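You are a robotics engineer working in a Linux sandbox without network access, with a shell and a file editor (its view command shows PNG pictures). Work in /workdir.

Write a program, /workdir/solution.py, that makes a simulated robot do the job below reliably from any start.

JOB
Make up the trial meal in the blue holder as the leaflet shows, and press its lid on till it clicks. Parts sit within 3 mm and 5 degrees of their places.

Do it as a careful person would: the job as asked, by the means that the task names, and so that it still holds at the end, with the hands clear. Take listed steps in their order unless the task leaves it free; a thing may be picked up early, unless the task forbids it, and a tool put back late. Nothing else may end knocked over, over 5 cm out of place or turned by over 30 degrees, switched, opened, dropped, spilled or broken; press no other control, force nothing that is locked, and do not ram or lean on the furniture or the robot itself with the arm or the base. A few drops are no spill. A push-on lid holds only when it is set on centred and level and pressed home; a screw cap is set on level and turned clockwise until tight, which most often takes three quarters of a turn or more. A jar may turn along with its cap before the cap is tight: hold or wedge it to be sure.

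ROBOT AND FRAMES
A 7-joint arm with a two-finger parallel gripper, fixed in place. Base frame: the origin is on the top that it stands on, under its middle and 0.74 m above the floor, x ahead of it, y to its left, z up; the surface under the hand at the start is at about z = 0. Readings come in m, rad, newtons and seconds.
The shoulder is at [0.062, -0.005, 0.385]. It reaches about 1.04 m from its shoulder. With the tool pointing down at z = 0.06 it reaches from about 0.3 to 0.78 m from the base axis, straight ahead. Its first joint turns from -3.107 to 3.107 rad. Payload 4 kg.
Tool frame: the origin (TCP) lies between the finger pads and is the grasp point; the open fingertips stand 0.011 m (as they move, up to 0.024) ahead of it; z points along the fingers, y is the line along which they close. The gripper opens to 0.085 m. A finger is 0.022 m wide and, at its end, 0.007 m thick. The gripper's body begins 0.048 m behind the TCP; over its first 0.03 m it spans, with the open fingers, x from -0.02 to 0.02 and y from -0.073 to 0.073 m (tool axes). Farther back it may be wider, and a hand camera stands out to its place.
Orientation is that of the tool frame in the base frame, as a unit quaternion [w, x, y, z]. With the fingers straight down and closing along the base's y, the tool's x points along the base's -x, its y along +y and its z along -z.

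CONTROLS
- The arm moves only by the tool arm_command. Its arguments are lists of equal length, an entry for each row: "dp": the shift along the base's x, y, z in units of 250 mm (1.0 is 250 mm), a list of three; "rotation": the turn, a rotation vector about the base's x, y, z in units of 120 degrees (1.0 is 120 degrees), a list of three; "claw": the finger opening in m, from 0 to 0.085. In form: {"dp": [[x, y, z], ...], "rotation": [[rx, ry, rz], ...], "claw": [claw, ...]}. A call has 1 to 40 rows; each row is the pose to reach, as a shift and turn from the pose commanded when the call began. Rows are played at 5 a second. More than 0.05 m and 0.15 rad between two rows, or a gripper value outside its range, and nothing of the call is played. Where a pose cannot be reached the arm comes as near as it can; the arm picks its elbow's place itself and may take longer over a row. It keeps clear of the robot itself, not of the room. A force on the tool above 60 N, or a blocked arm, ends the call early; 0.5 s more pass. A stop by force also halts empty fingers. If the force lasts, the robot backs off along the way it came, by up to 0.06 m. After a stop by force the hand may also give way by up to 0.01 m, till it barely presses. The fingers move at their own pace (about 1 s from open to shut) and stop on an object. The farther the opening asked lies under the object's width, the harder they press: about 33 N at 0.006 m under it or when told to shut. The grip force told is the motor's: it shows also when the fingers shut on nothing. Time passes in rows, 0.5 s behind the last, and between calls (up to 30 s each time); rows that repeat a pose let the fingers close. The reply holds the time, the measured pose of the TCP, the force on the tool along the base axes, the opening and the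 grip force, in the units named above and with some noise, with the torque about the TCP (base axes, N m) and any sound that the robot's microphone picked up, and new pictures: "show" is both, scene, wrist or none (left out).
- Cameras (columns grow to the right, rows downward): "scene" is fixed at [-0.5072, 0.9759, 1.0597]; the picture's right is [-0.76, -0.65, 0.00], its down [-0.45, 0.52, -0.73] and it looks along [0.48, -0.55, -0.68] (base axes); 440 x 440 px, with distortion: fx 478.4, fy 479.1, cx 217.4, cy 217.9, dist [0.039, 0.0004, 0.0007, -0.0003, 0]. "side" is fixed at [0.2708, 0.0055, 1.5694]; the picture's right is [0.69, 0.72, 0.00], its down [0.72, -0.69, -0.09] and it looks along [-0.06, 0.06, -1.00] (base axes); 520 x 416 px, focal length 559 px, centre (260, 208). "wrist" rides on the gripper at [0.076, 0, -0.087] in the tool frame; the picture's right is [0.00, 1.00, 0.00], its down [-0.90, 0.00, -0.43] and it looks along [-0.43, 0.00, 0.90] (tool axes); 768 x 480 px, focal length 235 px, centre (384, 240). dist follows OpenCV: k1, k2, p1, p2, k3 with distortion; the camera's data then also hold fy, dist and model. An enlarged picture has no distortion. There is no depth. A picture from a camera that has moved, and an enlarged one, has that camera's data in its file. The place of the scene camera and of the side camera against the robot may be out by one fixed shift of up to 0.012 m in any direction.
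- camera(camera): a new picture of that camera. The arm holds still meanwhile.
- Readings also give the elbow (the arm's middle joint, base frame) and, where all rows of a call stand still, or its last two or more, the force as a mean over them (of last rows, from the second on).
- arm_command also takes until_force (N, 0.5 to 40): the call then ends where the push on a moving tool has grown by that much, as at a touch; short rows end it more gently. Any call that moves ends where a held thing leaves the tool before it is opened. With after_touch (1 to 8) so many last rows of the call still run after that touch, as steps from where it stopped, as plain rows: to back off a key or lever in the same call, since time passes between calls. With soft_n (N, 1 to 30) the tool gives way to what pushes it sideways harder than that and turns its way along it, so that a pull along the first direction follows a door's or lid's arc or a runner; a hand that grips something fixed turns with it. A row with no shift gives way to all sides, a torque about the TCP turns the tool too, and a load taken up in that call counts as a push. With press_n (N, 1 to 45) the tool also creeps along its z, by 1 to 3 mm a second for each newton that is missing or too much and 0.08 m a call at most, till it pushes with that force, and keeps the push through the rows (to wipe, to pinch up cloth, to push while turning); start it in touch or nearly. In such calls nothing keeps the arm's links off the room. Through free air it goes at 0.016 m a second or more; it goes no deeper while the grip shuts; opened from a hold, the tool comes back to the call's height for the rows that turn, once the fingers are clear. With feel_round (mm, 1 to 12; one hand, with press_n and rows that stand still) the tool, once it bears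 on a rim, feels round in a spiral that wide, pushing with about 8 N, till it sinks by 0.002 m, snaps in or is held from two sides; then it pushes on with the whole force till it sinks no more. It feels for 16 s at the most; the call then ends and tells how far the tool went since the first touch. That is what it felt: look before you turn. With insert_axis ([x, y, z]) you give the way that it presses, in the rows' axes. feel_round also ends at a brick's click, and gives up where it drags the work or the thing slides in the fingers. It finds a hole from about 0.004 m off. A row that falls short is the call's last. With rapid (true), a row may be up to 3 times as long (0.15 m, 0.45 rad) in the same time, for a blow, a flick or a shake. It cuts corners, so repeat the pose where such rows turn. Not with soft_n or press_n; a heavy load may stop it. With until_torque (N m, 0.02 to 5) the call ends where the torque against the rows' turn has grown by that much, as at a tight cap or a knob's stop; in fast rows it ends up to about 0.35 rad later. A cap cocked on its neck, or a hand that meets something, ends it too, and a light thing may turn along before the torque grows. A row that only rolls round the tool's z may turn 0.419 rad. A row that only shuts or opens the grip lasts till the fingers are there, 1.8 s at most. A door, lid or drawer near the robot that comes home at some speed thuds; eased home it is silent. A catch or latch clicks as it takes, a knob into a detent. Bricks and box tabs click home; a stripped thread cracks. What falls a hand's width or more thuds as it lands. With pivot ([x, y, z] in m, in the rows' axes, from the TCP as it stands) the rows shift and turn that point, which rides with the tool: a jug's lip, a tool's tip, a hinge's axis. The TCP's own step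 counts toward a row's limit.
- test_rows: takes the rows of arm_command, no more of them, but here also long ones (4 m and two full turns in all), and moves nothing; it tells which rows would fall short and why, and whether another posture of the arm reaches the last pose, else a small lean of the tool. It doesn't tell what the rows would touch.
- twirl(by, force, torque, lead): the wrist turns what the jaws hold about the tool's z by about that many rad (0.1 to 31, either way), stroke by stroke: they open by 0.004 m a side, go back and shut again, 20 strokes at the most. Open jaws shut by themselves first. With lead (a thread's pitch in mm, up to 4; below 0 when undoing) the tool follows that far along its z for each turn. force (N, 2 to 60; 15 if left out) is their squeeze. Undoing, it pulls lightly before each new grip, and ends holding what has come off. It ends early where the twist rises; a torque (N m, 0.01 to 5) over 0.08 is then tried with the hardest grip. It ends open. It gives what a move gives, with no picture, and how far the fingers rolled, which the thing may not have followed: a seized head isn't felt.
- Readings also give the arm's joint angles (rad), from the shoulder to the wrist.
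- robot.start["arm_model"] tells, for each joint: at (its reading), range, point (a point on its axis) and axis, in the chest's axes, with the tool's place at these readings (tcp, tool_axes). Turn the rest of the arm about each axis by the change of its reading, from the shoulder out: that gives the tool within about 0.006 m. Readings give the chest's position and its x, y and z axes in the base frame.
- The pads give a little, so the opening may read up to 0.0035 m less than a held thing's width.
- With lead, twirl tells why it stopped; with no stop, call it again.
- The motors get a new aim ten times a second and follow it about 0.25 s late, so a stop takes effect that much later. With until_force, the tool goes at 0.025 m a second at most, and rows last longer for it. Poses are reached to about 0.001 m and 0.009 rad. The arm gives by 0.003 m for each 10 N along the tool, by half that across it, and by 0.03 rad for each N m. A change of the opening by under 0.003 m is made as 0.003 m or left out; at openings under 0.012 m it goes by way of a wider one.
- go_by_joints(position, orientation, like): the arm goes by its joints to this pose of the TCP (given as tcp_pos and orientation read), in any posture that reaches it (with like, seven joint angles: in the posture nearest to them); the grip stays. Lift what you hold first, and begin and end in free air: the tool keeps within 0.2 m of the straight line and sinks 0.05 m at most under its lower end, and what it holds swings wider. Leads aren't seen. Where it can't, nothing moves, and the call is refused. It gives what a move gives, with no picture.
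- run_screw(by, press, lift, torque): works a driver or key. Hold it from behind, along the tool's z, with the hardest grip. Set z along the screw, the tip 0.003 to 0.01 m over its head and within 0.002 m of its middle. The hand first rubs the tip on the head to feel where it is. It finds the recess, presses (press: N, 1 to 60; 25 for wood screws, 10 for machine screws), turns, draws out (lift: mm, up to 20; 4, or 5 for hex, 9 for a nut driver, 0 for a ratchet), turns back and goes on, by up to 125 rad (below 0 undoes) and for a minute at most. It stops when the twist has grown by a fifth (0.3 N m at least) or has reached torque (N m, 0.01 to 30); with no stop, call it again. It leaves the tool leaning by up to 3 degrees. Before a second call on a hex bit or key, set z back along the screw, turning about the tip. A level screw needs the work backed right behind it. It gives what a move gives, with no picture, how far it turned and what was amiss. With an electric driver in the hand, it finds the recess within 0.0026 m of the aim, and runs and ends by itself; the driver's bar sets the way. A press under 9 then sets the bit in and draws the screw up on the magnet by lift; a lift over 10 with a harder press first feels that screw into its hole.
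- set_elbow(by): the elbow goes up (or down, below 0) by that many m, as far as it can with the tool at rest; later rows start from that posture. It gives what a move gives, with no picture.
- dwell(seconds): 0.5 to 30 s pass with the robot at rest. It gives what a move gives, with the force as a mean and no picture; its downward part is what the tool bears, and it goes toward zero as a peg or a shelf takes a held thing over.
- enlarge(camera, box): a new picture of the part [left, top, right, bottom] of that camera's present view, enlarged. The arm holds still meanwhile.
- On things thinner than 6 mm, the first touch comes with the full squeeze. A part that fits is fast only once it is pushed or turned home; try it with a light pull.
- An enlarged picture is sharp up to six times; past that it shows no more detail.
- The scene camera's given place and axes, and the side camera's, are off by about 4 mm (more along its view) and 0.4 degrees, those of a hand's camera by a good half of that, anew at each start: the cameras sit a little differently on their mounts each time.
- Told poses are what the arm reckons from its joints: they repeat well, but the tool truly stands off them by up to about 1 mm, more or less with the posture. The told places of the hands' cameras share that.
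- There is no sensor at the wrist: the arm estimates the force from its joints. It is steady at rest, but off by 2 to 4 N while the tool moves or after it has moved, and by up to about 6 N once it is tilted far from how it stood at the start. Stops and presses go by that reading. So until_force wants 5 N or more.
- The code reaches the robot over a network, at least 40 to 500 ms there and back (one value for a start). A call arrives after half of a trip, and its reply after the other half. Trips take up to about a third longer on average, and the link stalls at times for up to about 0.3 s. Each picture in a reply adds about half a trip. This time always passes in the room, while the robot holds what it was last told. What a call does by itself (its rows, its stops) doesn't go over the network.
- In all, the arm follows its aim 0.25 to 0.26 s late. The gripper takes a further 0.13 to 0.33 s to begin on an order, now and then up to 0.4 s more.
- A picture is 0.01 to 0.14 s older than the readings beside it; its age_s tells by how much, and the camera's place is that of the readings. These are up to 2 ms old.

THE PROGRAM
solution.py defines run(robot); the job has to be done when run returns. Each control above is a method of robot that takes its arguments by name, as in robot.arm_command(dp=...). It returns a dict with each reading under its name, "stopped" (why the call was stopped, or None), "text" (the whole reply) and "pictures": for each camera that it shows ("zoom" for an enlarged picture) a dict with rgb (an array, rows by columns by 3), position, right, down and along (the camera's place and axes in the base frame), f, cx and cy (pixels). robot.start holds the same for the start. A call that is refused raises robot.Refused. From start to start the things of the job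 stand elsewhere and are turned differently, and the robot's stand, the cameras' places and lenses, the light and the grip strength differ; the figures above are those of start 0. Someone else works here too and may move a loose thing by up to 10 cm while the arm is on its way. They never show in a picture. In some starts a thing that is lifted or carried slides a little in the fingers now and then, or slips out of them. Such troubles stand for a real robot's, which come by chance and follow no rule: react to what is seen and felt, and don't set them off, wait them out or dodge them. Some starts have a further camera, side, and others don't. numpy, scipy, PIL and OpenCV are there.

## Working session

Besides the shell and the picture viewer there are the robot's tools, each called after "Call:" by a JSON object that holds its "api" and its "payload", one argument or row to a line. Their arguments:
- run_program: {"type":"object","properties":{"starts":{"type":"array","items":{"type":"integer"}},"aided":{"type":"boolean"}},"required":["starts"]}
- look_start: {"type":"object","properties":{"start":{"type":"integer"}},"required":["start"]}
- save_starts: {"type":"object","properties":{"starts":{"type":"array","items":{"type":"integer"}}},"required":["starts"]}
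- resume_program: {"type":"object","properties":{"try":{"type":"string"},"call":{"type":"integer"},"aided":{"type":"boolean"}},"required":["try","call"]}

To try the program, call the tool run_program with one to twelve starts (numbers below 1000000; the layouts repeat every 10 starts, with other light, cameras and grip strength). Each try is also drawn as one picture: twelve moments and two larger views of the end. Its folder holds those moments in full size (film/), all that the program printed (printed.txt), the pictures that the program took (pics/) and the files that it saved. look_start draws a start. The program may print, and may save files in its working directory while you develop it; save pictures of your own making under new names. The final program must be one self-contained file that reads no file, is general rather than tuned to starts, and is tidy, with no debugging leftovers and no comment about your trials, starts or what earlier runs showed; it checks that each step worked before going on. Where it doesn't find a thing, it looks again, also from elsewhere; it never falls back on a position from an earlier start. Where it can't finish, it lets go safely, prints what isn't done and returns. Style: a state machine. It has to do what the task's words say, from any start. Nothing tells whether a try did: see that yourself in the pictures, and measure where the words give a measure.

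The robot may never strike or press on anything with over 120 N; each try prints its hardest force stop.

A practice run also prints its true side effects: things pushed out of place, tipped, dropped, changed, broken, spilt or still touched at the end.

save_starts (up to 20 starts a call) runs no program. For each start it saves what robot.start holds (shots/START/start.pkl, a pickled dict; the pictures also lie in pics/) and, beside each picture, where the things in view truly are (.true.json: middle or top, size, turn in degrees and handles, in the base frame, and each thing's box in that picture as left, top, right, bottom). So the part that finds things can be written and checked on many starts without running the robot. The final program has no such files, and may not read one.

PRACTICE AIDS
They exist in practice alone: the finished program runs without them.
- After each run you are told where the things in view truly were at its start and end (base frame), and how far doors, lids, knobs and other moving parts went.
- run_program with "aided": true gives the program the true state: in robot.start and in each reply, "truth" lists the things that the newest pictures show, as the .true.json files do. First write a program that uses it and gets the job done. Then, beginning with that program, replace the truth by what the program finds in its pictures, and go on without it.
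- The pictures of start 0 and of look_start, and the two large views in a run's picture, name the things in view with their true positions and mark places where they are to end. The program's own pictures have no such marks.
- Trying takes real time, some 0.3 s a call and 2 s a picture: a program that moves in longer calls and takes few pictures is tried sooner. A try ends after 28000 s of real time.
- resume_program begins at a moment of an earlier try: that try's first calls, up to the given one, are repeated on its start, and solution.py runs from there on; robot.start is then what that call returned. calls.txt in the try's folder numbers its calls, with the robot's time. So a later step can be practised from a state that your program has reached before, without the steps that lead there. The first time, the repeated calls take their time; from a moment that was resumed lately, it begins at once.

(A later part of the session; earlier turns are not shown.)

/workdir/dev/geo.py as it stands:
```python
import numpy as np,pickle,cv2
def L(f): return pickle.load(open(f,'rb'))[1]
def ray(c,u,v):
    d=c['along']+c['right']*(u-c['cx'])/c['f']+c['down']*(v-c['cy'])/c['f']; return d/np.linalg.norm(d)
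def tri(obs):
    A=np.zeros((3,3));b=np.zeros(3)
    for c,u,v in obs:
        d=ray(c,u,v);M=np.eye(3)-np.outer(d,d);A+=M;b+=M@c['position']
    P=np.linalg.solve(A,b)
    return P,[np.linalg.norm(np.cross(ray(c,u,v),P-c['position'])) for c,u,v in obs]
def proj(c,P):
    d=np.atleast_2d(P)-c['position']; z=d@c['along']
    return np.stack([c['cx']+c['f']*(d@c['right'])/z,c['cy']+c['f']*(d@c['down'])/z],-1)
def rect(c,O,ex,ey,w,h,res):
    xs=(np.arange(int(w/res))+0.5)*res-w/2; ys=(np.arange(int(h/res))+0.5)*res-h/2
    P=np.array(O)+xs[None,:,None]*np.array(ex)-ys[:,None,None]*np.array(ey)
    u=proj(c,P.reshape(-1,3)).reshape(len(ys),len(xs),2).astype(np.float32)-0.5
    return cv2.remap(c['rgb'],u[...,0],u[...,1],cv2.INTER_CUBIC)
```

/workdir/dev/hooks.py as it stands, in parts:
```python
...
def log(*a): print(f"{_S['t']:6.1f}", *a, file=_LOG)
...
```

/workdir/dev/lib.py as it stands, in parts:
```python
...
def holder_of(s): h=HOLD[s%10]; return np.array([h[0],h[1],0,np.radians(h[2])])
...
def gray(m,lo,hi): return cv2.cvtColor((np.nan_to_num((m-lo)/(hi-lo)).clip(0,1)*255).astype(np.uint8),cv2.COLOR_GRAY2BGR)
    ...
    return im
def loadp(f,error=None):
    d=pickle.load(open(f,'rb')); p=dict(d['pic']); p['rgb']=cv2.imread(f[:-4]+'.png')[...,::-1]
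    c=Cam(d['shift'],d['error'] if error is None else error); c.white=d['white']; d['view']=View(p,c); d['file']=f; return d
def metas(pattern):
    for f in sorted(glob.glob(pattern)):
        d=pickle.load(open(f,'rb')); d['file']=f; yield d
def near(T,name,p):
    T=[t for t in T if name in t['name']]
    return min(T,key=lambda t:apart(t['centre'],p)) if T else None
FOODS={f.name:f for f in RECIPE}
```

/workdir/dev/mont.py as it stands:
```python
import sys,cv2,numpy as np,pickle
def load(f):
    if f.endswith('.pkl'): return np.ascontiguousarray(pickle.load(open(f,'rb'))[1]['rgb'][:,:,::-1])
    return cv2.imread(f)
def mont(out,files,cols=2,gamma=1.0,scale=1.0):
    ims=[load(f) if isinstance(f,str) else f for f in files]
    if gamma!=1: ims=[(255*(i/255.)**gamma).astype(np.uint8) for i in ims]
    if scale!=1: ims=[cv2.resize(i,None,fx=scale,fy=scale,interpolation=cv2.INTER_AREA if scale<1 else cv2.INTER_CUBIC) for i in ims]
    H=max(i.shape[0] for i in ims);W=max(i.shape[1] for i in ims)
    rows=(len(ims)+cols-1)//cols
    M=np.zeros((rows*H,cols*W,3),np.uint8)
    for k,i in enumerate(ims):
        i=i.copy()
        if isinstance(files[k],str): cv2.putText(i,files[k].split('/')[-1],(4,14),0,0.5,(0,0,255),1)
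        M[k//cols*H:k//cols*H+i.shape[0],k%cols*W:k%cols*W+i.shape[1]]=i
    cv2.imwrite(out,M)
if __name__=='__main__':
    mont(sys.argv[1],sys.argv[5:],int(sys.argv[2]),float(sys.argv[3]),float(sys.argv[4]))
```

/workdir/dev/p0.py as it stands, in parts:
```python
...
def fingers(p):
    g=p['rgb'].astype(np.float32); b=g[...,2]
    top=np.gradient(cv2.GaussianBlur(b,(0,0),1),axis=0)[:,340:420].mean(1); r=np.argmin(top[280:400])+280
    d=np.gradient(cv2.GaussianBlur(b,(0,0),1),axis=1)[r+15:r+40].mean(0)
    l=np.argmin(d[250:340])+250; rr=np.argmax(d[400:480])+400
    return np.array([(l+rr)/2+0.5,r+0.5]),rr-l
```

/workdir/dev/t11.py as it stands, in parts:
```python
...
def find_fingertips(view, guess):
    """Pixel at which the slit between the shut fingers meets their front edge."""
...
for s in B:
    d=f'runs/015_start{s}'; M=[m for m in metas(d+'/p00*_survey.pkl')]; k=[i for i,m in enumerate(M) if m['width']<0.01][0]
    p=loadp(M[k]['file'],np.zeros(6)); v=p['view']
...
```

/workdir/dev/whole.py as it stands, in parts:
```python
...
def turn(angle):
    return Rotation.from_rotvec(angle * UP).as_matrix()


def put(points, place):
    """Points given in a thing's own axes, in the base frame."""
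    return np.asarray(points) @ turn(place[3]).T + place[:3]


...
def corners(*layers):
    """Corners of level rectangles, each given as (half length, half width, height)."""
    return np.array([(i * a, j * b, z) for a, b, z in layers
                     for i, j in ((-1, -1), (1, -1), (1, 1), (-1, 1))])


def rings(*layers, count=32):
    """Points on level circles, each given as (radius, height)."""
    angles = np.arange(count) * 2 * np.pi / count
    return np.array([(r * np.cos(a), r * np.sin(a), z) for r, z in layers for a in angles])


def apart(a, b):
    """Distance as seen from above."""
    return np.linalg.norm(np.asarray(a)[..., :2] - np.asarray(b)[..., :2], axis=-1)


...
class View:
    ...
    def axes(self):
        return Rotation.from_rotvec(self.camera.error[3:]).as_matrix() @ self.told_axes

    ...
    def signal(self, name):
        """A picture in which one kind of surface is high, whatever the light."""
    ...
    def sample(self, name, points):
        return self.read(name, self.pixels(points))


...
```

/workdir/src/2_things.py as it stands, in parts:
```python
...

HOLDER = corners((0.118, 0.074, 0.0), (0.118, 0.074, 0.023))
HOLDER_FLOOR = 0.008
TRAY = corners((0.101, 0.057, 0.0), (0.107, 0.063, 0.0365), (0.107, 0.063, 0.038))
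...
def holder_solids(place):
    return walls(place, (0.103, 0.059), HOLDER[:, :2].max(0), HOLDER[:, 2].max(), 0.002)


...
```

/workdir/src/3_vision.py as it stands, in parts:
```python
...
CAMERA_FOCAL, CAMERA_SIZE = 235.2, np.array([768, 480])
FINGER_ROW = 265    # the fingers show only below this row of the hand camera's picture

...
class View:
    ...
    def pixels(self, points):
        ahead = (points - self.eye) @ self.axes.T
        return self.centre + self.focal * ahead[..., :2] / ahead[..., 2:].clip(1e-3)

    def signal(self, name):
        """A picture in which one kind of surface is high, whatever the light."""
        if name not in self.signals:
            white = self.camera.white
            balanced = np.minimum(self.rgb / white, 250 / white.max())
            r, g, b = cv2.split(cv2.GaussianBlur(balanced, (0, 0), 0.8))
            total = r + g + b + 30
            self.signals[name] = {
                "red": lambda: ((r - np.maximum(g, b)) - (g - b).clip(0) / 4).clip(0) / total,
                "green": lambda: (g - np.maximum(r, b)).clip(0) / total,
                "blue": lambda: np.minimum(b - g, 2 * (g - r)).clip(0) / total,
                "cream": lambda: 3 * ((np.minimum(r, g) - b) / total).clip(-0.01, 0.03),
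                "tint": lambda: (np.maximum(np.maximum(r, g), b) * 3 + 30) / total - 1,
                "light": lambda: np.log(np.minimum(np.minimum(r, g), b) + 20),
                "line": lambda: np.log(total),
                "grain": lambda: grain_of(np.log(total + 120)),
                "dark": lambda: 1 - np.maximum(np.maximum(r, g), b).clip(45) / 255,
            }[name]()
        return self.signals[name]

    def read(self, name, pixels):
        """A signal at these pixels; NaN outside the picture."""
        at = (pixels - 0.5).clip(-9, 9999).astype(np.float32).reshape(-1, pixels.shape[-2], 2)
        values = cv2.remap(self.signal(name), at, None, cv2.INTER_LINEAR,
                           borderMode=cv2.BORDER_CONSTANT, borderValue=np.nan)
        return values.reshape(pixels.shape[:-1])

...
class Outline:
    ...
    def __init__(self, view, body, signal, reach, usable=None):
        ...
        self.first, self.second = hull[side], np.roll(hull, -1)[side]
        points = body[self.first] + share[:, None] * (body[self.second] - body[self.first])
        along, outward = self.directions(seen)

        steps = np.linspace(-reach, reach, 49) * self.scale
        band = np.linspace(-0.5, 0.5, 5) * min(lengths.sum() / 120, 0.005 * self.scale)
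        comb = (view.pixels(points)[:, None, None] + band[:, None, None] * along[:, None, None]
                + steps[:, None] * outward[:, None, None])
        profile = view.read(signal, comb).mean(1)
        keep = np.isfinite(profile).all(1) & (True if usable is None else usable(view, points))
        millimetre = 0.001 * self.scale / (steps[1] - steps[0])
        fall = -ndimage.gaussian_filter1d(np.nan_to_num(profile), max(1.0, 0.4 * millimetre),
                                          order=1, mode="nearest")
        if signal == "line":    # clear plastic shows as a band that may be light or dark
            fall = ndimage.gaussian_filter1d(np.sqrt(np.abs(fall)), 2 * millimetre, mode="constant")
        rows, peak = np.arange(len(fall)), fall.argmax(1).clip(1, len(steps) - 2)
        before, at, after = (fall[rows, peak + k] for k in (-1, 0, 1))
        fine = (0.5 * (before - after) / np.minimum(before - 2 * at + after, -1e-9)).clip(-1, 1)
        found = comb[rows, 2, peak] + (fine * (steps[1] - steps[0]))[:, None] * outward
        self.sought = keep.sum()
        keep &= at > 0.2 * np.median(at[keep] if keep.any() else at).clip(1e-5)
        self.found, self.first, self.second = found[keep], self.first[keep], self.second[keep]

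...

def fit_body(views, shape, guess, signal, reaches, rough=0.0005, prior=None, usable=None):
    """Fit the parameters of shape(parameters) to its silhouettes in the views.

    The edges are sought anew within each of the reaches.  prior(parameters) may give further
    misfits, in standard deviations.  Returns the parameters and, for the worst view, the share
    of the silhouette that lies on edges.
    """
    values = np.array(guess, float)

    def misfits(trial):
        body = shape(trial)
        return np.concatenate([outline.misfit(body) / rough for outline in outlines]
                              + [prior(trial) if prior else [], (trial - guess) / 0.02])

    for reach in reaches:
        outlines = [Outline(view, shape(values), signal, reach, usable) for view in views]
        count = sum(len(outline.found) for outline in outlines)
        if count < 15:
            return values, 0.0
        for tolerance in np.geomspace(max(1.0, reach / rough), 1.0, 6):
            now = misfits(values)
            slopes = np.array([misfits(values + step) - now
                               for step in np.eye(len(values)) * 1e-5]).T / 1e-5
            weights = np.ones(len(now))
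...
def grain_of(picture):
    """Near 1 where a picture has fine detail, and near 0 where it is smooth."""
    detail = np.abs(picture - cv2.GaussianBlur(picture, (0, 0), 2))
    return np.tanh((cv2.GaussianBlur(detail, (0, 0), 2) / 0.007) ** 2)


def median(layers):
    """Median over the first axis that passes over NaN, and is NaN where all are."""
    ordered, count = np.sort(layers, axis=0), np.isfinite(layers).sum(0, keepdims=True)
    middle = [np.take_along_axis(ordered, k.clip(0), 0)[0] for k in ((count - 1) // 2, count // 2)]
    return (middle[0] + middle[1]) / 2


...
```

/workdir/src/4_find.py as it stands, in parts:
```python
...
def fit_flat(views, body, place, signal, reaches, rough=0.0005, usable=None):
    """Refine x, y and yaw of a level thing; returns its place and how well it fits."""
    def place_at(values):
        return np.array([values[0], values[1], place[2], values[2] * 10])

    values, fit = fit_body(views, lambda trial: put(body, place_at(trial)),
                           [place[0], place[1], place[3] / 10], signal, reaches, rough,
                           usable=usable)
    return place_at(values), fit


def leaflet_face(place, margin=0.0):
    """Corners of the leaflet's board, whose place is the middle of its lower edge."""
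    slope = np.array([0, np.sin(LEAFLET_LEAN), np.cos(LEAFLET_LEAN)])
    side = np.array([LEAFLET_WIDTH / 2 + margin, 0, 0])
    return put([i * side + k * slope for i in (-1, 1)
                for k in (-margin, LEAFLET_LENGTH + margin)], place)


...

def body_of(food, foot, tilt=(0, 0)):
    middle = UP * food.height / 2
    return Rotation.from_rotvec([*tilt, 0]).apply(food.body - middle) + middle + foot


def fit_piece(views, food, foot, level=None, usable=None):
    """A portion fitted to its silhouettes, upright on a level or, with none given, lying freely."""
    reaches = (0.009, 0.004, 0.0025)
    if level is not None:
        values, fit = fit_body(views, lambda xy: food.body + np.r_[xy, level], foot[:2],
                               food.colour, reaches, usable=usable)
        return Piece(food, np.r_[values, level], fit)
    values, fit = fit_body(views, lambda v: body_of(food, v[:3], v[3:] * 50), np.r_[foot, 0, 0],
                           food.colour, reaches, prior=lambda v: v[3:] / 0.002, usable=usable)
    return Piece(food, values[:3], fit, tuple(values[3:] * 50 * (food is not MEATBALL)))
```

View /workdir/v/b.png

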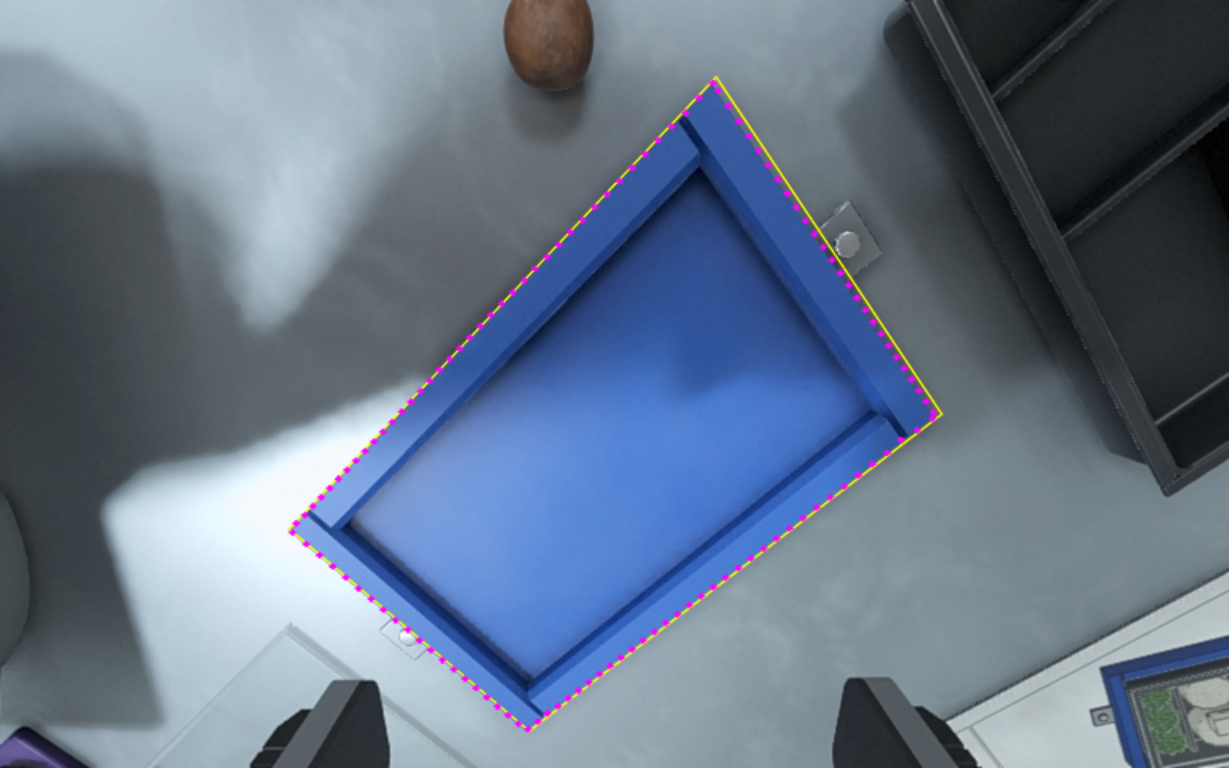

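```bash
cd /workdir; cp -r src src_v1; python3 - <<'EOF'
import re
p='src/2_things.py'; s=open(p).read()
s=s.replace('''HOLDER = corners((0.118, 0.074, 0.0), (0.118, 0.074, 0.023))
HOLDER_FLOOR = 0.008''','''HOLDER = corners((0.118, 0.074, 0.0), (0.118, 0.074, 0.0207))
HOLDER_FLOOR, HOLDER_TOP = 0.008, 0.023''')
s=s.replace("HOLDER[:, :2].max(0), HOLDER[:, 2].max(), 0.002)","HOLDER[:, :2].max(0), HOLDER_TOP, 0.002)")
open(p,'w').write(s)
p='src/3_vision.py'; s=open(p).read()
s=s.replace('''FINGER_ROW = 265 ''','''FINGERTIPS = np.array([0.0096, 0.0, 0.0237])    # front edge of the shut fingers, in tool axes
FINGER_ROW = 265 ''')
open(p,'w').write(s)
p='src/4_find.py'; s=open(p).read()
s=s.replace('''def leaflet_face(''','''def find_fingertips(view):
    """The pixel at which the slit between the shut fingers meets their front edge."""
    picture = cv2.GaussianBlur(np.log(view.rgb + 20), (0, 0), 1.5)
    x, y = view.pixels(view.tcp + view.tool_axes @ FINGERTIPS).astype(int)
    pad = int(0.04 * view.focal)
    slit = np.median(picture[y + 2 * pad:y + 3 * pad, x - 2 * pad:x + 2 * pad].sum(2), axis=0)
    x += ndimage.gaussian_filter1d(slit, pad / 8, order=2, mode="nearest").argmax() - 2 * pad
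    steps = np.abs(np.diff(picture[y - 2 * pad:y + 2 * pad, x - pad:x + pad], axis=0)).sum(2)
    return np.array([x + 0.5, y + np.percentile(steps, 25, axis=1).argmax() - 2 * pad + 1])


def fit_holder(views, fingers, place):
    """The holder's place and how well it fits; sets the camera's error of mounting with it."""
    camera, seen = fingers.camera, find_fingertips(fingers)

    def shape(values):
        camera.error = values[3:] * [1, 1, 1, 2, 2, 2]
        return put(HOLDER, [values[0], values[1], 0, values[2] * 10])

    def prior(values):
        tips = fingers.pixels(fingers.tcp + fingers.tool_axes @ FINGERTIPS)
        return np.r_[values[3:] / 0.0025, np.arcsinh((tips - seen) / 4) * 12]

    values, fit = fit_body(views, shape, np.r_[place[:2], place[3] / 10, np.zeros(6)], "blue",
                           (0.018, 0.008, 0.003, 0.002), prior=prior)
    return np.array([values[0], values[1], 0, values[2] * 10]), fit


def leaflet_face(''')
open(p,'w').write(s)
EOF
cat > dev/recal.py <<'EOF'
from lib import *
import os
CAL={}
for d in sorted(glob.glob('runs/01[45]_start3?')):
    M=[m for m in metas(d+'/p00*_survey.pkl')]; s=int(d[-2:]); ks=[i for i,m in enumerate(M) if m['width']<0.01]
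    if ks:
        k=ks[0]; v=loadp(M[k]['file'],np.zeros(6))['view']; views=[]
        for m in M[k-3:k]:
            w=loadp(m['file'])['view']; w.camera=v.camera; views.append(w)
        px=find_fingertips(v)
        h,fit=fit_holder(views,v,holder_of(s)+[0.003,-0.002,0,0.01])
        print(s,px,(v.camera.error*1000).round(1),fit.round(2),((h-holder_of(s))*1000).round(1),v.pixels(v.tcp+v.tool_axes@FINGERTIPS)-px); CAL[d]=v.camera.error.copy()
    else:
        views=[loadp(m['file'],np.zeros(6))['view'] for m in M[11:14]]; cam=views[0].camera
        for w in views: w.camera=cam
        def shape(values):
            cam.error = values[3:] * [1, 1, 1, 2, 2, 2]
            return put(HOLDER, [values[0], values[1], 0, values[2] * 10])
        h=holder_of(s); values,fit=fit_body(views, shape, np.r_[h[:2], h[3] / 10, np.zeros(6)], "blue",(0.018, 0.008, 0.003, 0.002), prior=lambda v: v[3:] / 0.0025)
        print(s,(cam.error*1000).round(1),fit); CAL[d]=cam.error.copy()
pickle.dump(CAL,open('dev/cal2.pkl','wb'))
EOF
python3 dev/recal.py
python3 - <<'EOF'
p='/workdir/dev/lib.py'; s=open(p).read()
s=s.replace("def loadp(f,error=None):\n","import os\nCAL2=pickle.load(open('/workdir/dev/cal2.pkl','rb')) if os.path.exists('/workdir/dev/cal2.pkl') else {}\ndef loadp(f,error=None):\n    if error is None: error=CAL2.get(os.path.dirname(f))\n")
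open(p,'w').write(s)
EOF
cat > dev/t12.py <<'EOF'
from lib import *
R={}
for d in sys.argv[1:]:
    M=list(metas(d+'/p*.pkl'))
    for i,m in enumerate(M):
        if 'place_food' in m['file'] and all('fetch_food' in M[i-k]['file'] for k in (1,2,3)):
            food=FOODS[m['food']]; j=i-3
            while 'fetch_food' in M[j-1]['file'] and M[j-1]['food']==m['food'] and M[j]['t']-M[j-1]['t']<8: j-=1
            t=near(M[i-2]['truth'],food.name,M[i-2]['foot']); 
            if t['tilt']>3 or t['foot_top_z'][0]>0.011: continue
            V=[loadp(M[k]['file'])['view'] for k in (j,i-2,i-1,i)]
            true=np.r_[t['centre'][:2],t['foot_top_z'][0]]; ax=turn(m['pose'][3]*0+M[i-2]['pose'][3])
            free=fit_piece(V[:2],food,true+[0.002,-0.002,0.005-true[2]]); lev=fit_piece(V[:2],food,free.foot,true[2]); 
            one=fit_piece(V[1:2],food,free.foot,true[2]); top=fit_piece(V[:1],food,free.foot,true[2]); g=fit_piece(V[2:3],food,free.foot,true[2])
            tg=np.r_[near(M[i-1]['truth'],food.name,true)['centre'][:2],true[2]]
            R.setdefault(food.name,[]).append(np.r_[(free.foot-true)@ax,np.array(free.tilt)/10,((lev.foot-true)@ax)[:2],((one.foot-true)@ax)[:2],((top.foot-true)@ax)[:2],((g.foot-tg)@ax)[:2],free.score/1000]*1000)
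print('free xyz, tilt*100 | level xy | hover xy | top xy | grip xy | score')
for f,a in R.items():
    a=np.array(a); print(f,len(a)); print(' mean',a.mean(0).round(1)); print(' std ',a.std(0).round(1)); print(' max ',np.abs(a).max(0).round(1), a[:,-1].min())
EOF
python3 dev/t12.py runs/01[45]_start3?
```

```text
30 [ 1.1 -0.1  0.9 -2.3  5.5  1. ] 1.0
31 [-0.8 -2.8  0.7 -0.3 -0.1 -1.3] 1.0
32 [378.5 248. ] [0.7 0.1 1.1 3.4 1.7 1.1] 0.98 [ 0.2 -0.5  0.   3.7] [-0.072 -0.005]
33 [372.5 258. ] [ 1.4 -1.1  1.8  6.   2.7  1.3] 1.0 [0.5 0.5 0.  0.9] [-0.014 -0.061]
34 [402.5 247. ] [-1.1  0.8  3.9  0.1  4.   1.8] 0.94 [-0.9 -1.   0.   2.8] [-0.016  0.024]
35 [389.5 270. ] [ 0.1 -1.2  2.  -1.8  4.8  2. ] 1.0 [1.  0.3 0.  3.7] [0.019 0.021]
36 [374.5 263. ] [ 0.2 -0.6 -3.2 -5.5 -5.2 -3.6] 1.0 [ 0.4  0.1  0.  -2.4] [0.059 0.018]
37 [372.5 244. ] [1.3 0.5 4.5 4.9 2.1 0.5] 1.0 [ 0.5 -0.3  0.   2.4] [ 0.06 -0.03]
38 [406.5 253. ] [-2.3 -0.6 -0.4  4.  -1.9  0.5] 1.0 [ 0.9  0.4  0.  -1.4] [-0.102 -0.003]
39 [409.5 237. ] [-3.   1.3  0.4  1.3 -5.3 -0.4] 1.0 [ 0.1 -0.7  0.   5.4] [-0.161  0.022]
free xyz, tilt*100 | level xy | hover xy | top xy | grip xy | score
meatball 52
 mean [ 0.5 -0.4  0.6  0.   0.   0.4 -0.4  0.3 -0.4  0.4 -0.3  0.3 -0.4  1. ]
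 std  [1.  0.6 0.8 0.  0.  1.  0.6 0.9 0.6 1.  0.7 1.  0.6 0. ]
 max  [2.4 1.8 2.3 0.  0.  2.4 1.7 2.3 1.8 2.5 1.6 2.7 1.6 1. ] 0.9666666666666667
gravy pellet 18
 mean [ 0.  -0.1 -0.6  3.4  2.3  0.2 -0.1  0.2 -0.2  0.2 -0.   0.5 -0.5  1. ]
 std  [1.  0.5 0.5 2.6 3.  0.9 0.5 0.9 0.5 1.  0.6 0.7 0.7 0. ]
 max  [2.  1.1 1.5 7.2 8.1 2.2 1.  2.1 1.3 2.2 1.2 2.  2.1 1. ] 0.8583333333333333
rice portion 12
 mean [ 1.9 -0.2  4.  -4.5 -3.   1.  -0.5  0.9 -0.2  1.1 -0.9  1.  -0.1  0.6]
 std  [1.2 0.4 1.2 6.4 5.8 1.2 0.6 1.2 0.5 1.2 0.8 2.  0.4 0.1]
 max  [ 4.1  0.8  6.1 15.1 12.8  3.1  1.5  2.8  1.   3.2  1.6  6.9  0.6  0.9] 0.45
pea portion 10
 mean [ 0.6 -0.2 -0.4  1.5  3.9  0.8 -0.2  0.1 -0.3  0.9 -0.1 -1.  -0.5  0.7]
 std  [0.9 0.5 0.6 7.  5.8 0.7 0.5 0.7 0.5 0.8 0.5 1.  0.7 0. ]
 max  [ 2.5  0.9  1.5 13.1 10.8  2.2  0.9  1.2  0.9  2.3  0.9  2.8  1.   0.8] 0.65
```

```bash
cd /workdir; cat > dev/t13.py <<'EOF'
from lib import *
ims=[]
for d in sorted(glob.glob('runs/01[45]_start3?')):
    M=list(metas(d+'/p*.pkl'))
    for i,m in enumerate(M):
        if 'fetch_food' in m['file'] and m['food']=='rice portion' and m['width']>0.05:
            t=near(m['truth'],'rice',m['foot'])
            if t is None or apart(t['centre'],m['foot'])>0.02: continue
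            v=loadp(m['file'])['view']; c=v.pixels(np.array(t['centre'])); r=int(0.04*v.focal/((t['centre']-v.eye)@v.axes[2]))
            def crop(im): return cv2.resize(cv2.getRectSubPix(im,(2*r,2*r),tuple(c)),(200,200),interpolation=cv2.INTER_AREA)
            ims+= [crop(v.rgb[...,::-1].astype(np.uint8)),crop(gray(v.signal('grain'),0,1))]; print(m['file'],round(r/40,1),t['tilt'],end='; ')
mont('v/a.png',ims[:70],10)
EOF
python3 dev/t13.py
```

```text
runs/014_start30/p0231_fetch_food.pkl 4.7 0; runs/014_start30/p0233_fetch_food.pkl 6.6 0; runs/014_start31/p0255_fetch_food.pkl 3.6 0; runs/014_start31/p0257_fetch_food.pkl 5.7 0; runs/014_start31/p0272_fetch_food.pkl 3.6 0; runs/014_start31/p0274_fetch_food.pkl 5.3 0; runs/014_start31/p0291_fetch_food.pkl 4.4 0; runs/014_start31/p0293_fetch_food.pkl 6.5 0; runs/015_start32/p0232_fetch_food.pkl 3.8 0; runs/015_start32/p0234_fetch_food.pkl 5.1 0; runs/015_start32/p0263_fetch_food.pkl 3.9 0; runs/015_start32/p0265_fetch_food.pkl 5.8 0; runs/015_start32/p0267_fetch_food.pkl 5.0 0; runs/015_start32/p0311_fetch_food.pkl 3.9 0; runs/015_start32/p0313_fetch_food.pkl 4.9 0; runs/015_start33/p0284_fetch_food.pkl 3.6 0; runs/015_start33/p0286_fetch_food.pkl 5.0 0; runs/015_start33/p0302_fetch_food.pkl 3.6 0; runs/015_start33/p0304_fetch_food.pkl 5.8 0; runs/015_start34/p0245_fetch_food.pkl 3.3 0; runs/015_start34/p0247_fetch_food.pkl 5.2 0; runs/015_start34/p0267_fetch_food.pkl 3.3 0; runs/015_start34/p0269_fetch_food.pkl 5.0 0; runs/015_start39/p0220_fetch_food.pkl 4.9 0; runs/015_start39/p0222_fetch_food.pkl 7.1 0; runs/015_start39/p0241_fetch_food.pkl 3.6 0; runs/015_start39/p0243_fetch_food.pkl 5.3 0; 
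```

View /workdir/v/a.png

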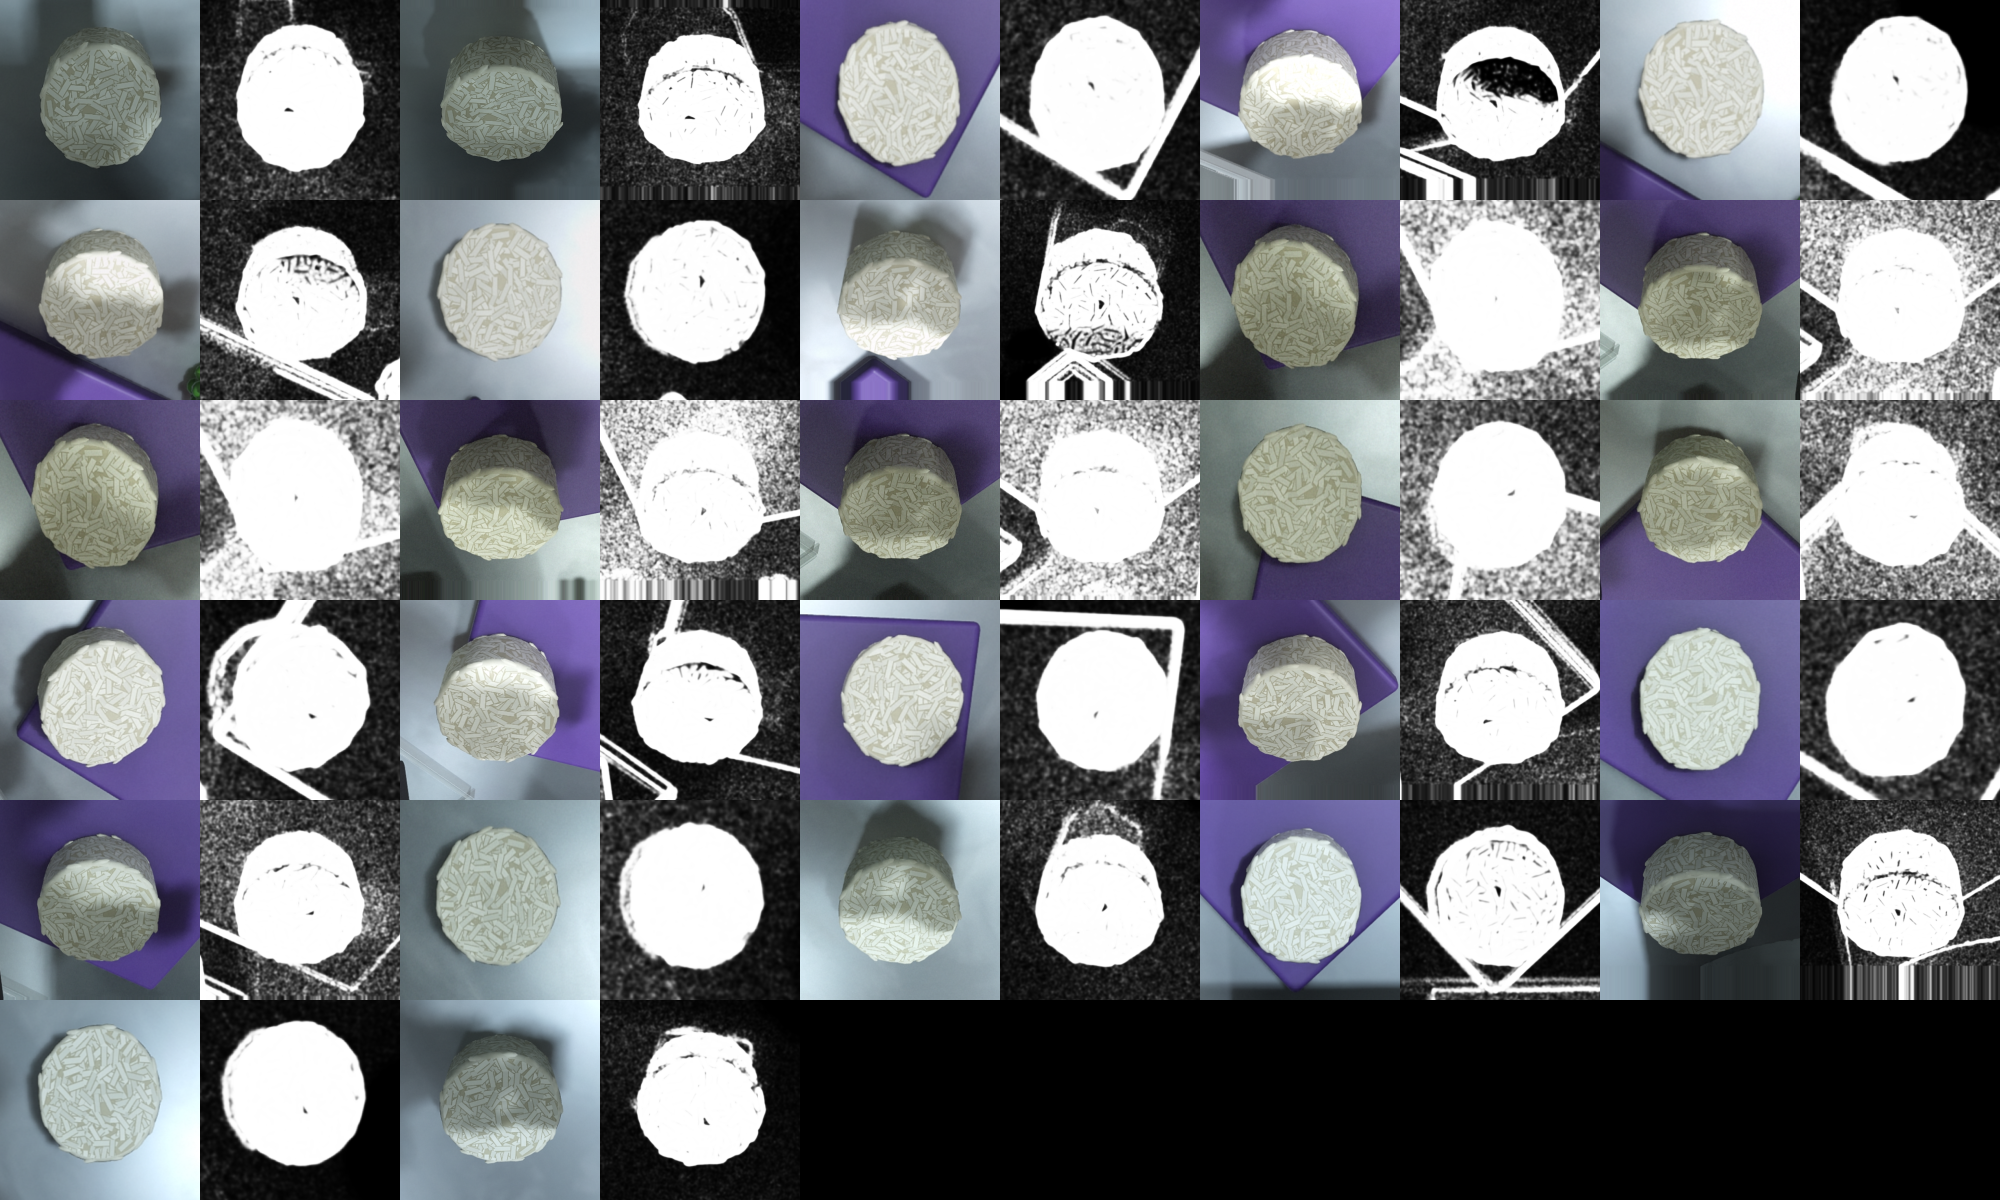

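```bash
cd /workdir; cat > dev/t14.py <<'EOF'
from lib import *
def grain2(v):
    L=np.log(cv2.GaussianBlur(v.rgb.sum(2),(0,0),0.9)+60)
    th=cv2.morphologyEx(L,cv2.MORPH_BLACKHAT,np.ones((5,5)))
    d=cv2.GaussianBlur(th.clip(0,0.06),(0,0),3.0)
    return d
ims=[]
fs=['014_start30/p0231','014_start30/p0233','014_start31/p0255','014_start31/p0257','014_start31/p0293','015_start32/p0232','015_start32/p0234','015_start33/p0284','015_start34/p0245','015_start34/p0247','015_start39/p0243','015_start39/p0241']
for f in fs:
    p=loadp(f'runs/{f}_fetch_food.pkl'); v=p['view']; t=near(p['truth'],'rice',p['foot'])
    c=v.pixels(np.array(t['centre'])); r=int(0.04*v.focal/((t['centre']-v.eye)@v.axes[2]))
    def crop(im): return cv2.resize(cv2.getRectSubPix(im,(2*r,2*r),tuple(c)),(200,200),interpolation=cv2.INTER_AREA)
    d=grain2(v); print(f,np.percentile(d,[10,25,50]).round(4)*1000,(np.median(d[int(c[1])-r//3:int(c[1])+r//3,int(c[0])-r//3:int(c[0])+r//3])*1000).round(1))
    E=np.log(cv2.GaussianBlur(v.rgb,(0,0),r/40*0.4)+20); g=np.hypot(*np.gradient(E,axis=(0,1))).sum(2)*r/40
    ims+= [crop(v.rgb[...,::-1].astype(np.uint8)),crop(gray(d,0,0.04)),crop(gray(g,0,0.6))]
mont('v/a.png',ims,9)
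EOF
python3 dev/t14.py
```

```text
014_start30/p0231 [0.5 1.  1.8] 24.4
014_start30/p0233 [0.7 1.6 3. ] 20.7
014_start31/p0255 [0.7 1.1 2.2] 18.1
014_start31/p0257 [0.9 1.5 2.4] 10.8
014_start31/p0293 [0.4 1.  1.7] 15.9
015_start32/p0232 [3.5 5.  6.8] 25.2
015_start32/p0234 [3.1 4.9 7.6] 22.4
015_start33/p0284 [0.8 1.4 2.4] 21.2
015_start34/p0245 [1.3 2.  3. ] 19.9
015_start34/p0247 [2.1 3.3 4.6] 21.2
015_start39/p0243 [0.3 0.6 1.3] 21.9
015_start39/p0241 [0.2 0.4 0.8] 23.6
```

View /workdir/v/a.png

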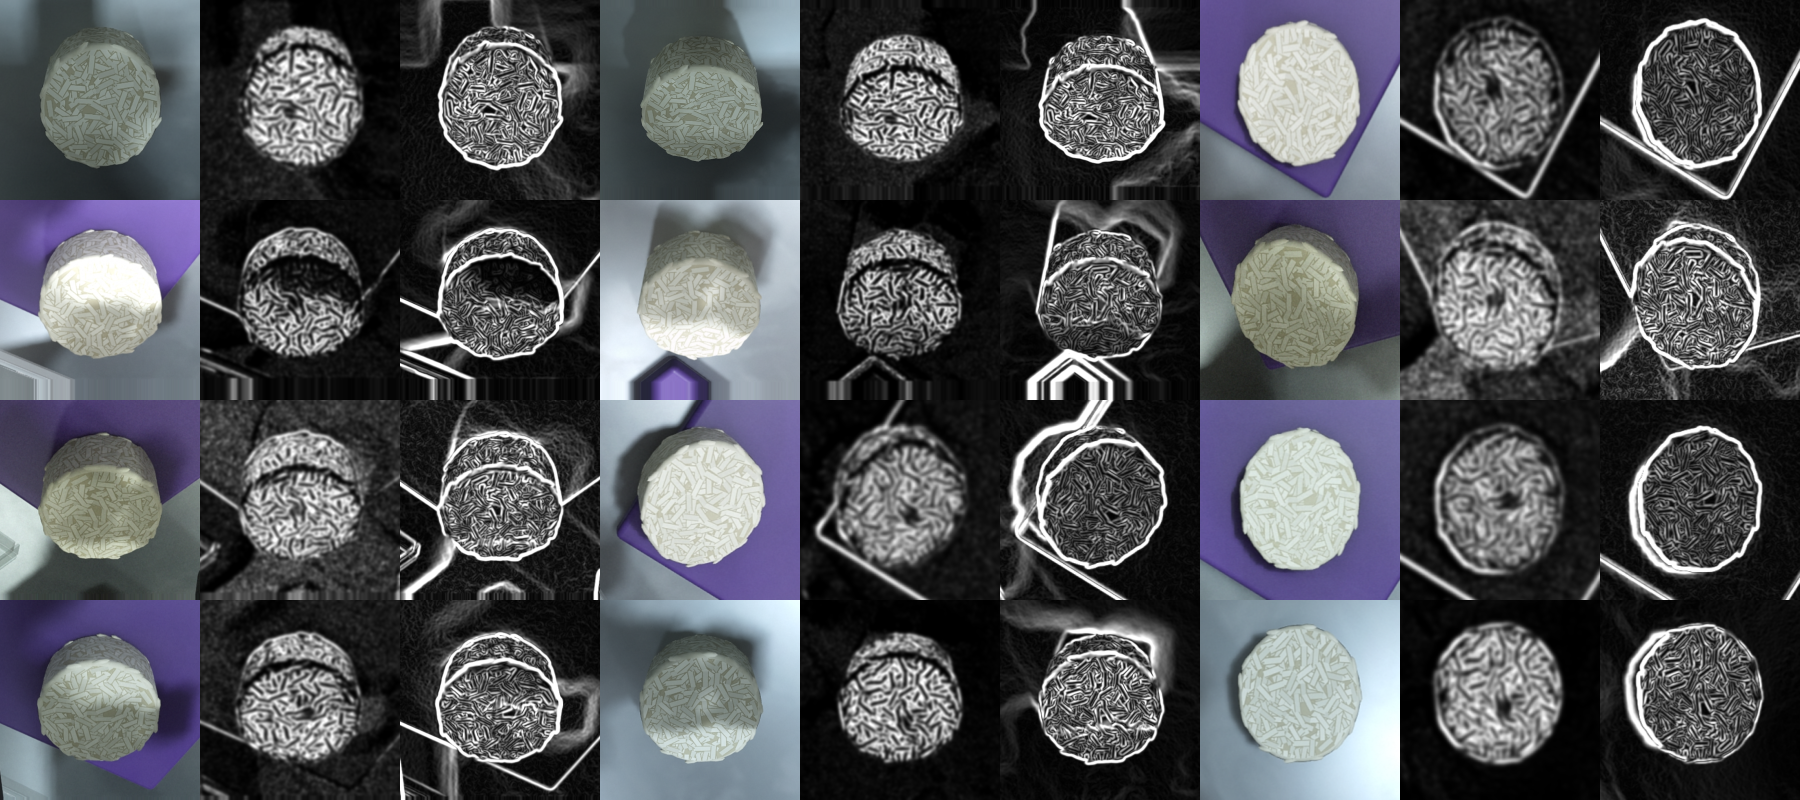

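```bash
cd /workdir; python3 - <<'EOF'
p='src/3_vision.py'; s=open(p).read()
s=s.replace('''                "grain": lambda: grain_of(np.log(total + 120)),
''','''                "grain": lambda: grain_of(np.log(total + 30)),
                "colour": lambda: np.log(cv2.merge([r, g, b]) + 20),
''')
s=s.replace('''        values = cv2.remap(self.signal(name), at, None, cv2.INTER_LINEAR,
                           borderMode=cv2.BORDER_CONSTANT, borderValue=np.nan)
        return values.reshape(pixels.shape[:-1])''','''        values = cv2.remap(self.signal(name), at, None, cv2.INTER_LINEAR,
                           borderMode=cv2.BORDER_CONSTANT, borderValue=(np.nan,) * 3)
        return values.reshape(pixels.shape[:-1] + values.shape[2:])''')
s=s.replace('''        profile = view.read(signal, comb).mean(1)
        keep = np.isfinite(profile).all(1) & (True if usable is None else usable(view, points))''','''        profile = np.atleast_3d(view.read(signal, comb).mean(1))
        keep = np.isfinite(profile).all((1, 2)) & (True if usable is None else usable(view, points))''')
s=s.replace('''                                          order=1, mode="nearest")
        if signal == "line":    # clear plastic shows as a band that may be light or dark
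''','''                                          axis=1, order=1, mode="nearest")
        fall = (np.abs(fall) if signal == "colour" else fall).sum(2)
        if signal == "line":    # clear plastic shows as a band that may be light or dark
''')
s=s.replace("def fit_body(views, shape, guess, signal, reaches, rough","def fit_body(views, shape, guess, stages, rough")
s=s.replace("The edges are sought anew within each of the reaches.  prior","Each stage seeks the edges anew, in a signal and within a reach.  prior")
s=s.replace("    for reach in reaches:\n","    for signal, reach in stages:\n")
s=s.replace('''    """Near 1 where a picture has fine detail, and near 0 where it is smooth."""
    detail = np.abs(picture - cv2.GaussianBlur(picture, (0, 0), 2))
    return np.tanh((cv2.GaussianBlur(detail, (0, 0), 2) / 0.007) ** 2)''','''    """High where a picture is covered with thin dark lines, as rice is from close by."""
    lines = cv2.morphologyEx(picture, cv2.MORPH_BLACKHAT, np.ones((5, 5)))
    lines = cv2.GaussianBlur(lines.clip(0, 0.06), (0, 0), 2).clip(0.006, 0.022)
    for operation, size in ((cv2.MORPH_CLOSE, 15), (cv2.MORPH_OPEN, 21)):
        lines = cv2.morphologyEx(lines, operation,
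                                 cv2.getStructuringElement(cv2.MORPH_ELLIPSE, (size, size)))
    return 8 * (lines - 0.006)''')
open(p,'w').write(s)
p='src/4_find.py'; s=open(p).read()
s=s.replace('''[place[0], place[1], place[3] / 10], signal, reaches, rough,
                           usable=usable)''','''[place[0], place[1], place[3] / 10],
                           [(signal, reach) for reach in reaches], rough, usable=usable)''')
s=s.replace('''np.zeros(6)], "blue",
                           (0.018, 0.008, 0.003, 0.002), prior=prior)''','''np.zeros(6)],
                           [("blue", reach) for reach in (0.018, 0.008, 0.003, 0.002)], prior=prior)''')
s=s.replace("    reaches = (0.009, 0.004, 0.0025)\n","    stages = [(food.colour, 0.009), (food.colour, 0.004), (LAST.get(food.name, food.colour), 0.002)]\n")
s=s.replace("food.colour, reaches, usable=usable)","stages, usable=usable)").replace("food.colour, reaches, prior","stages, prior")
s=s.replace("def body_of(","LAST={'rice portion':'colour'}\ndef body_of(")
open(p,'w').write(s)
EOF
python3 dev/t12.py runs/01[45]_start3? | grep -A3 rice; sed -i 's/^R={}/R={}\nif os.environ.get("ALL"): LAST.update({f:"colour" for f in FOODS})/' dev/t12.py; ALL=1 python3 dev/t12.py runs/01[45]_start3?
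```

```text
rice portion 12
 mean [-0.4 -0.2 -1.1  4.8  2.1  0.1 -0.1 -0.1 -0.2 -0.1  0.  -0.2 -0.3  0.9]
 std  [0.9 0.4 0.5 4.7 4.6 1.  0.4 0.9 0.4 1.2 0.5 1.  0.6 0.1]
 max  [ 1.6  0.9  1.9 16.1 13.3  2.1  1.   1.6  0.9  2.3  1.1  1.9  1.5  1. ] 0.8083333333333333
free xyz, tilt*100 | level xy | hover xy | top xy | grip xy | score
meatball 52
 mean [ 0.6 -0.4  0.9  0.   0.   0.4 -0.4  0.4 -0.5  0.4 -0.3  0.4 -0.4  0.9]
 std  [1.  0.6 0.9 0.  0.  0.9 0.6 0.9 0.6 1.  0.6 1.  0.6 0.1]
 max  [2.6 1.7 2.7 0.  0.  2.4 1.7 2.3 1.8 2.4 1.6 2.7 1.9 1. ] 0.75
gravy pellet 18
 mean [ 0.1 -0.1 -0.7  3.6  1.6  0.3 -0.1  0.4 -0.1  0.2  0.   0.6 -0.4  0.9]
 std  [1.  0.5 0.6 3.4 3.7 0.9 0.5 0.9 0.5 1.  0.6 0.7 0.6 0.1]
 max  [ 2.   1.1  2.  12.6  7.4  2.2  1.1  2.3  1.2  2.2  1.2  2.1  1.7  1. ] 0.8
rice portion 12
 mean [-0.4 -0.2 -1.1  4.8  2.1  0.1 -0.1 -0.1 -0.2 -0.1  0.  -0.2 -0.3  0.9]
 std  [0.9 0.4 0.5 4.7 4.6 1.  0.4 0.9 0.4 1.2 0.5 1.  0.6 0.1]
 max  [ 1.6  0.9  1.9 16.1 13.3  2.1  1.   1.6  0.9  2.3  1.1  1.9  1.5  1. ] 0.8083333333333333
pea portion 10
 mean [ 0.8 -0.2 -0.1  3.   3.3  0.9 -0.2  0.4 -0.3  1.  -0.1 -0.7 -0.5  0.8]
 std  [1.  0.5 0.7 7.  4.5 0.8 0.5 0.7 0.5 0.8 0.5 1.2 0.7 0. ]
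 max  [ 2.7  0.9  1.3 15.9  9.9  2.3  0.9  1.5  0.8  2.5  0.9  2.8  1.2  0.8] 0.7333333333333333
```

```bash
cd /workdir; cat > dev/t15.py <<'EOF'
from lib import *
def feats(views,p):
    pts=rings((0.003,0),(0.007,0),count=8)+np.r_[p[:2],p[2]]
    c=np.array([np.exp(v.sample('colour',pts))-20 for v in views]).reshape(-1,3); c=c[np.isfinite(c).all(1)]
    t=c.sum(1)
    return np.array([np.percentile((c[:,0]-c[:,2])/t,60),np.percentile((c[:,1]-c[:,2])/t,60),np.percentile((c[:,1]-c[:,2])/(c[:,0]-c[:,2]+1),50)])
for d in sorted(glob.glob('runs/01[45]_start3?')):
    M=list(metas(d+'/p*.pkl')); V=[loadp(m['file'])['view'] for m in M[:11]]
    for v in V: v.camera.white=M[-1]['white']
    T={(t['name'],tuple(t['centre'])):t for m in M[:11] for t in m['truth']}.values()
    out={'meatball':[],'gravy':[]}; cl={'meatball':[],'gravy':[]}
    for t in T:
        for k in out:
            if k in t['name']: out[k].append(feats(V,np.r_[t['centre'][:2],t['centre'][2]+0.008]))
    for i,m in enumerate(M):
        if 'fetch_food' in m['file'] and 'fetch_food' not in M[i-1]['file']:
            for k in cl:
                t=near(m['truth'],k,m['foot'])
                if t and apart(t['centre'],m['foot'])<0.015: cl[k].append(feats([loadp(m['file'])['view']],np.r_[t['centre'][:2],t['centre'][2]+0.008]))
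    f=lambda a:' '.join(f'{lo:.2f}-{hi:.2f}' for lo,hi in zip(np.min(a,0),np.max(a,0))) if len(a) else '-'
    print(d[-2:],'survey ball',f(out['meatball']),'gravy',f(out['gravy']),'| close ball',f(cl['meatball']),'gravy',f(cl['gravy']))
EOF
python3 dev/t15.py
```

```text
30 survey ball 0.24-0.27 0.08-0.09 0.32-0.33 gravy 0.35-0.36 0.13-0.13 0.36-0.37 | close ball 0.26-0.28 0.08-0.09 0.31-0.32 gravy 0.32-0.36 0.12-0.13 0.33-0.35
31 survey ball 0.22-0.25 0.07-0.08 0.32-0.33 gravy 0.24-0.34 0.08-0.13 0.34-0.38 | close ball 0.22-0.27 0.07-0.09 0.32-0.33 gravy 0.29-0.32 0.10-0.12 0.33-0.36
32 survey ball 0.25-0.28 0.08-0.10 0.32-0.34 gravy 0.37-0.37 0.14-0.14 0.37-0.37 | close ball 0.26-0.28 0.08-0.10 0.32-0.33 gravy 0.33-0.38 0.12-0.14 0.35-0.38
33 survey ball 0.25-0.27 0.08-0.09 0.31-0.33 gravy 0.32-0.35 0.12-0.13 0.36-0.38 | close ball 0.25-0.27 0.08-0.09 0.31-0.32 gravy 0.32-0.34 0.11-0.13 0.33-0.38
34 survey ball 0.24-0.28 0.08-0.10 0.31-0.33 gravy 0.32-0.34 0.12-0.12 0.35-0.36 | close ball 0.26-0.29 0.08-0.10 0.32-0.34 gravy 0.23-0.33 0.07-0.12 0.31-0.35
35 survey ball 0.22-0.25 0.07-0.09 0.32-0.34 gravy 0.25-0.34 0.09-0.13 0.36-0.37 | close ball 0.22-0.28 0.07-0.09 0.31-0.34 gravy -
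36 survey ball 0.24-0.26 0.08-0.09 0.34-0.34 gravy 0.32-0.33 0.13-0.13 0.39-0.39 | close ball 0.25-0.28 0.08-0.10 0.32-0.34 gravy -
37 survey ball 0.24-0.26 0.08-0.09 0.33-0.37 gravy 0.34-0.38 0.13-0.14 0.37-0.38 | close ball 0.26-0.29 0.09-0.10 0.33-0.35 gravy -
38 survey ball 0.24-0.27 0.08-0.09 0.33-0.34 gravy 0.32-0.35 0.12-0.13 0.35-0.37 | close ball 0.25-0.30 0.09-0.10 0.33-0.34 gravy -
39 survey ball 0.23-0.26 0.07-0.08 0.30-0.32 gravy 0.25-0.34 0.09-0.13 0.34-0.35 | close ball 0.25-0.28 0.08-0.09 0.31-0.32 gravy 0.22-0.35 0.07-0.12 0.30-0.35
```

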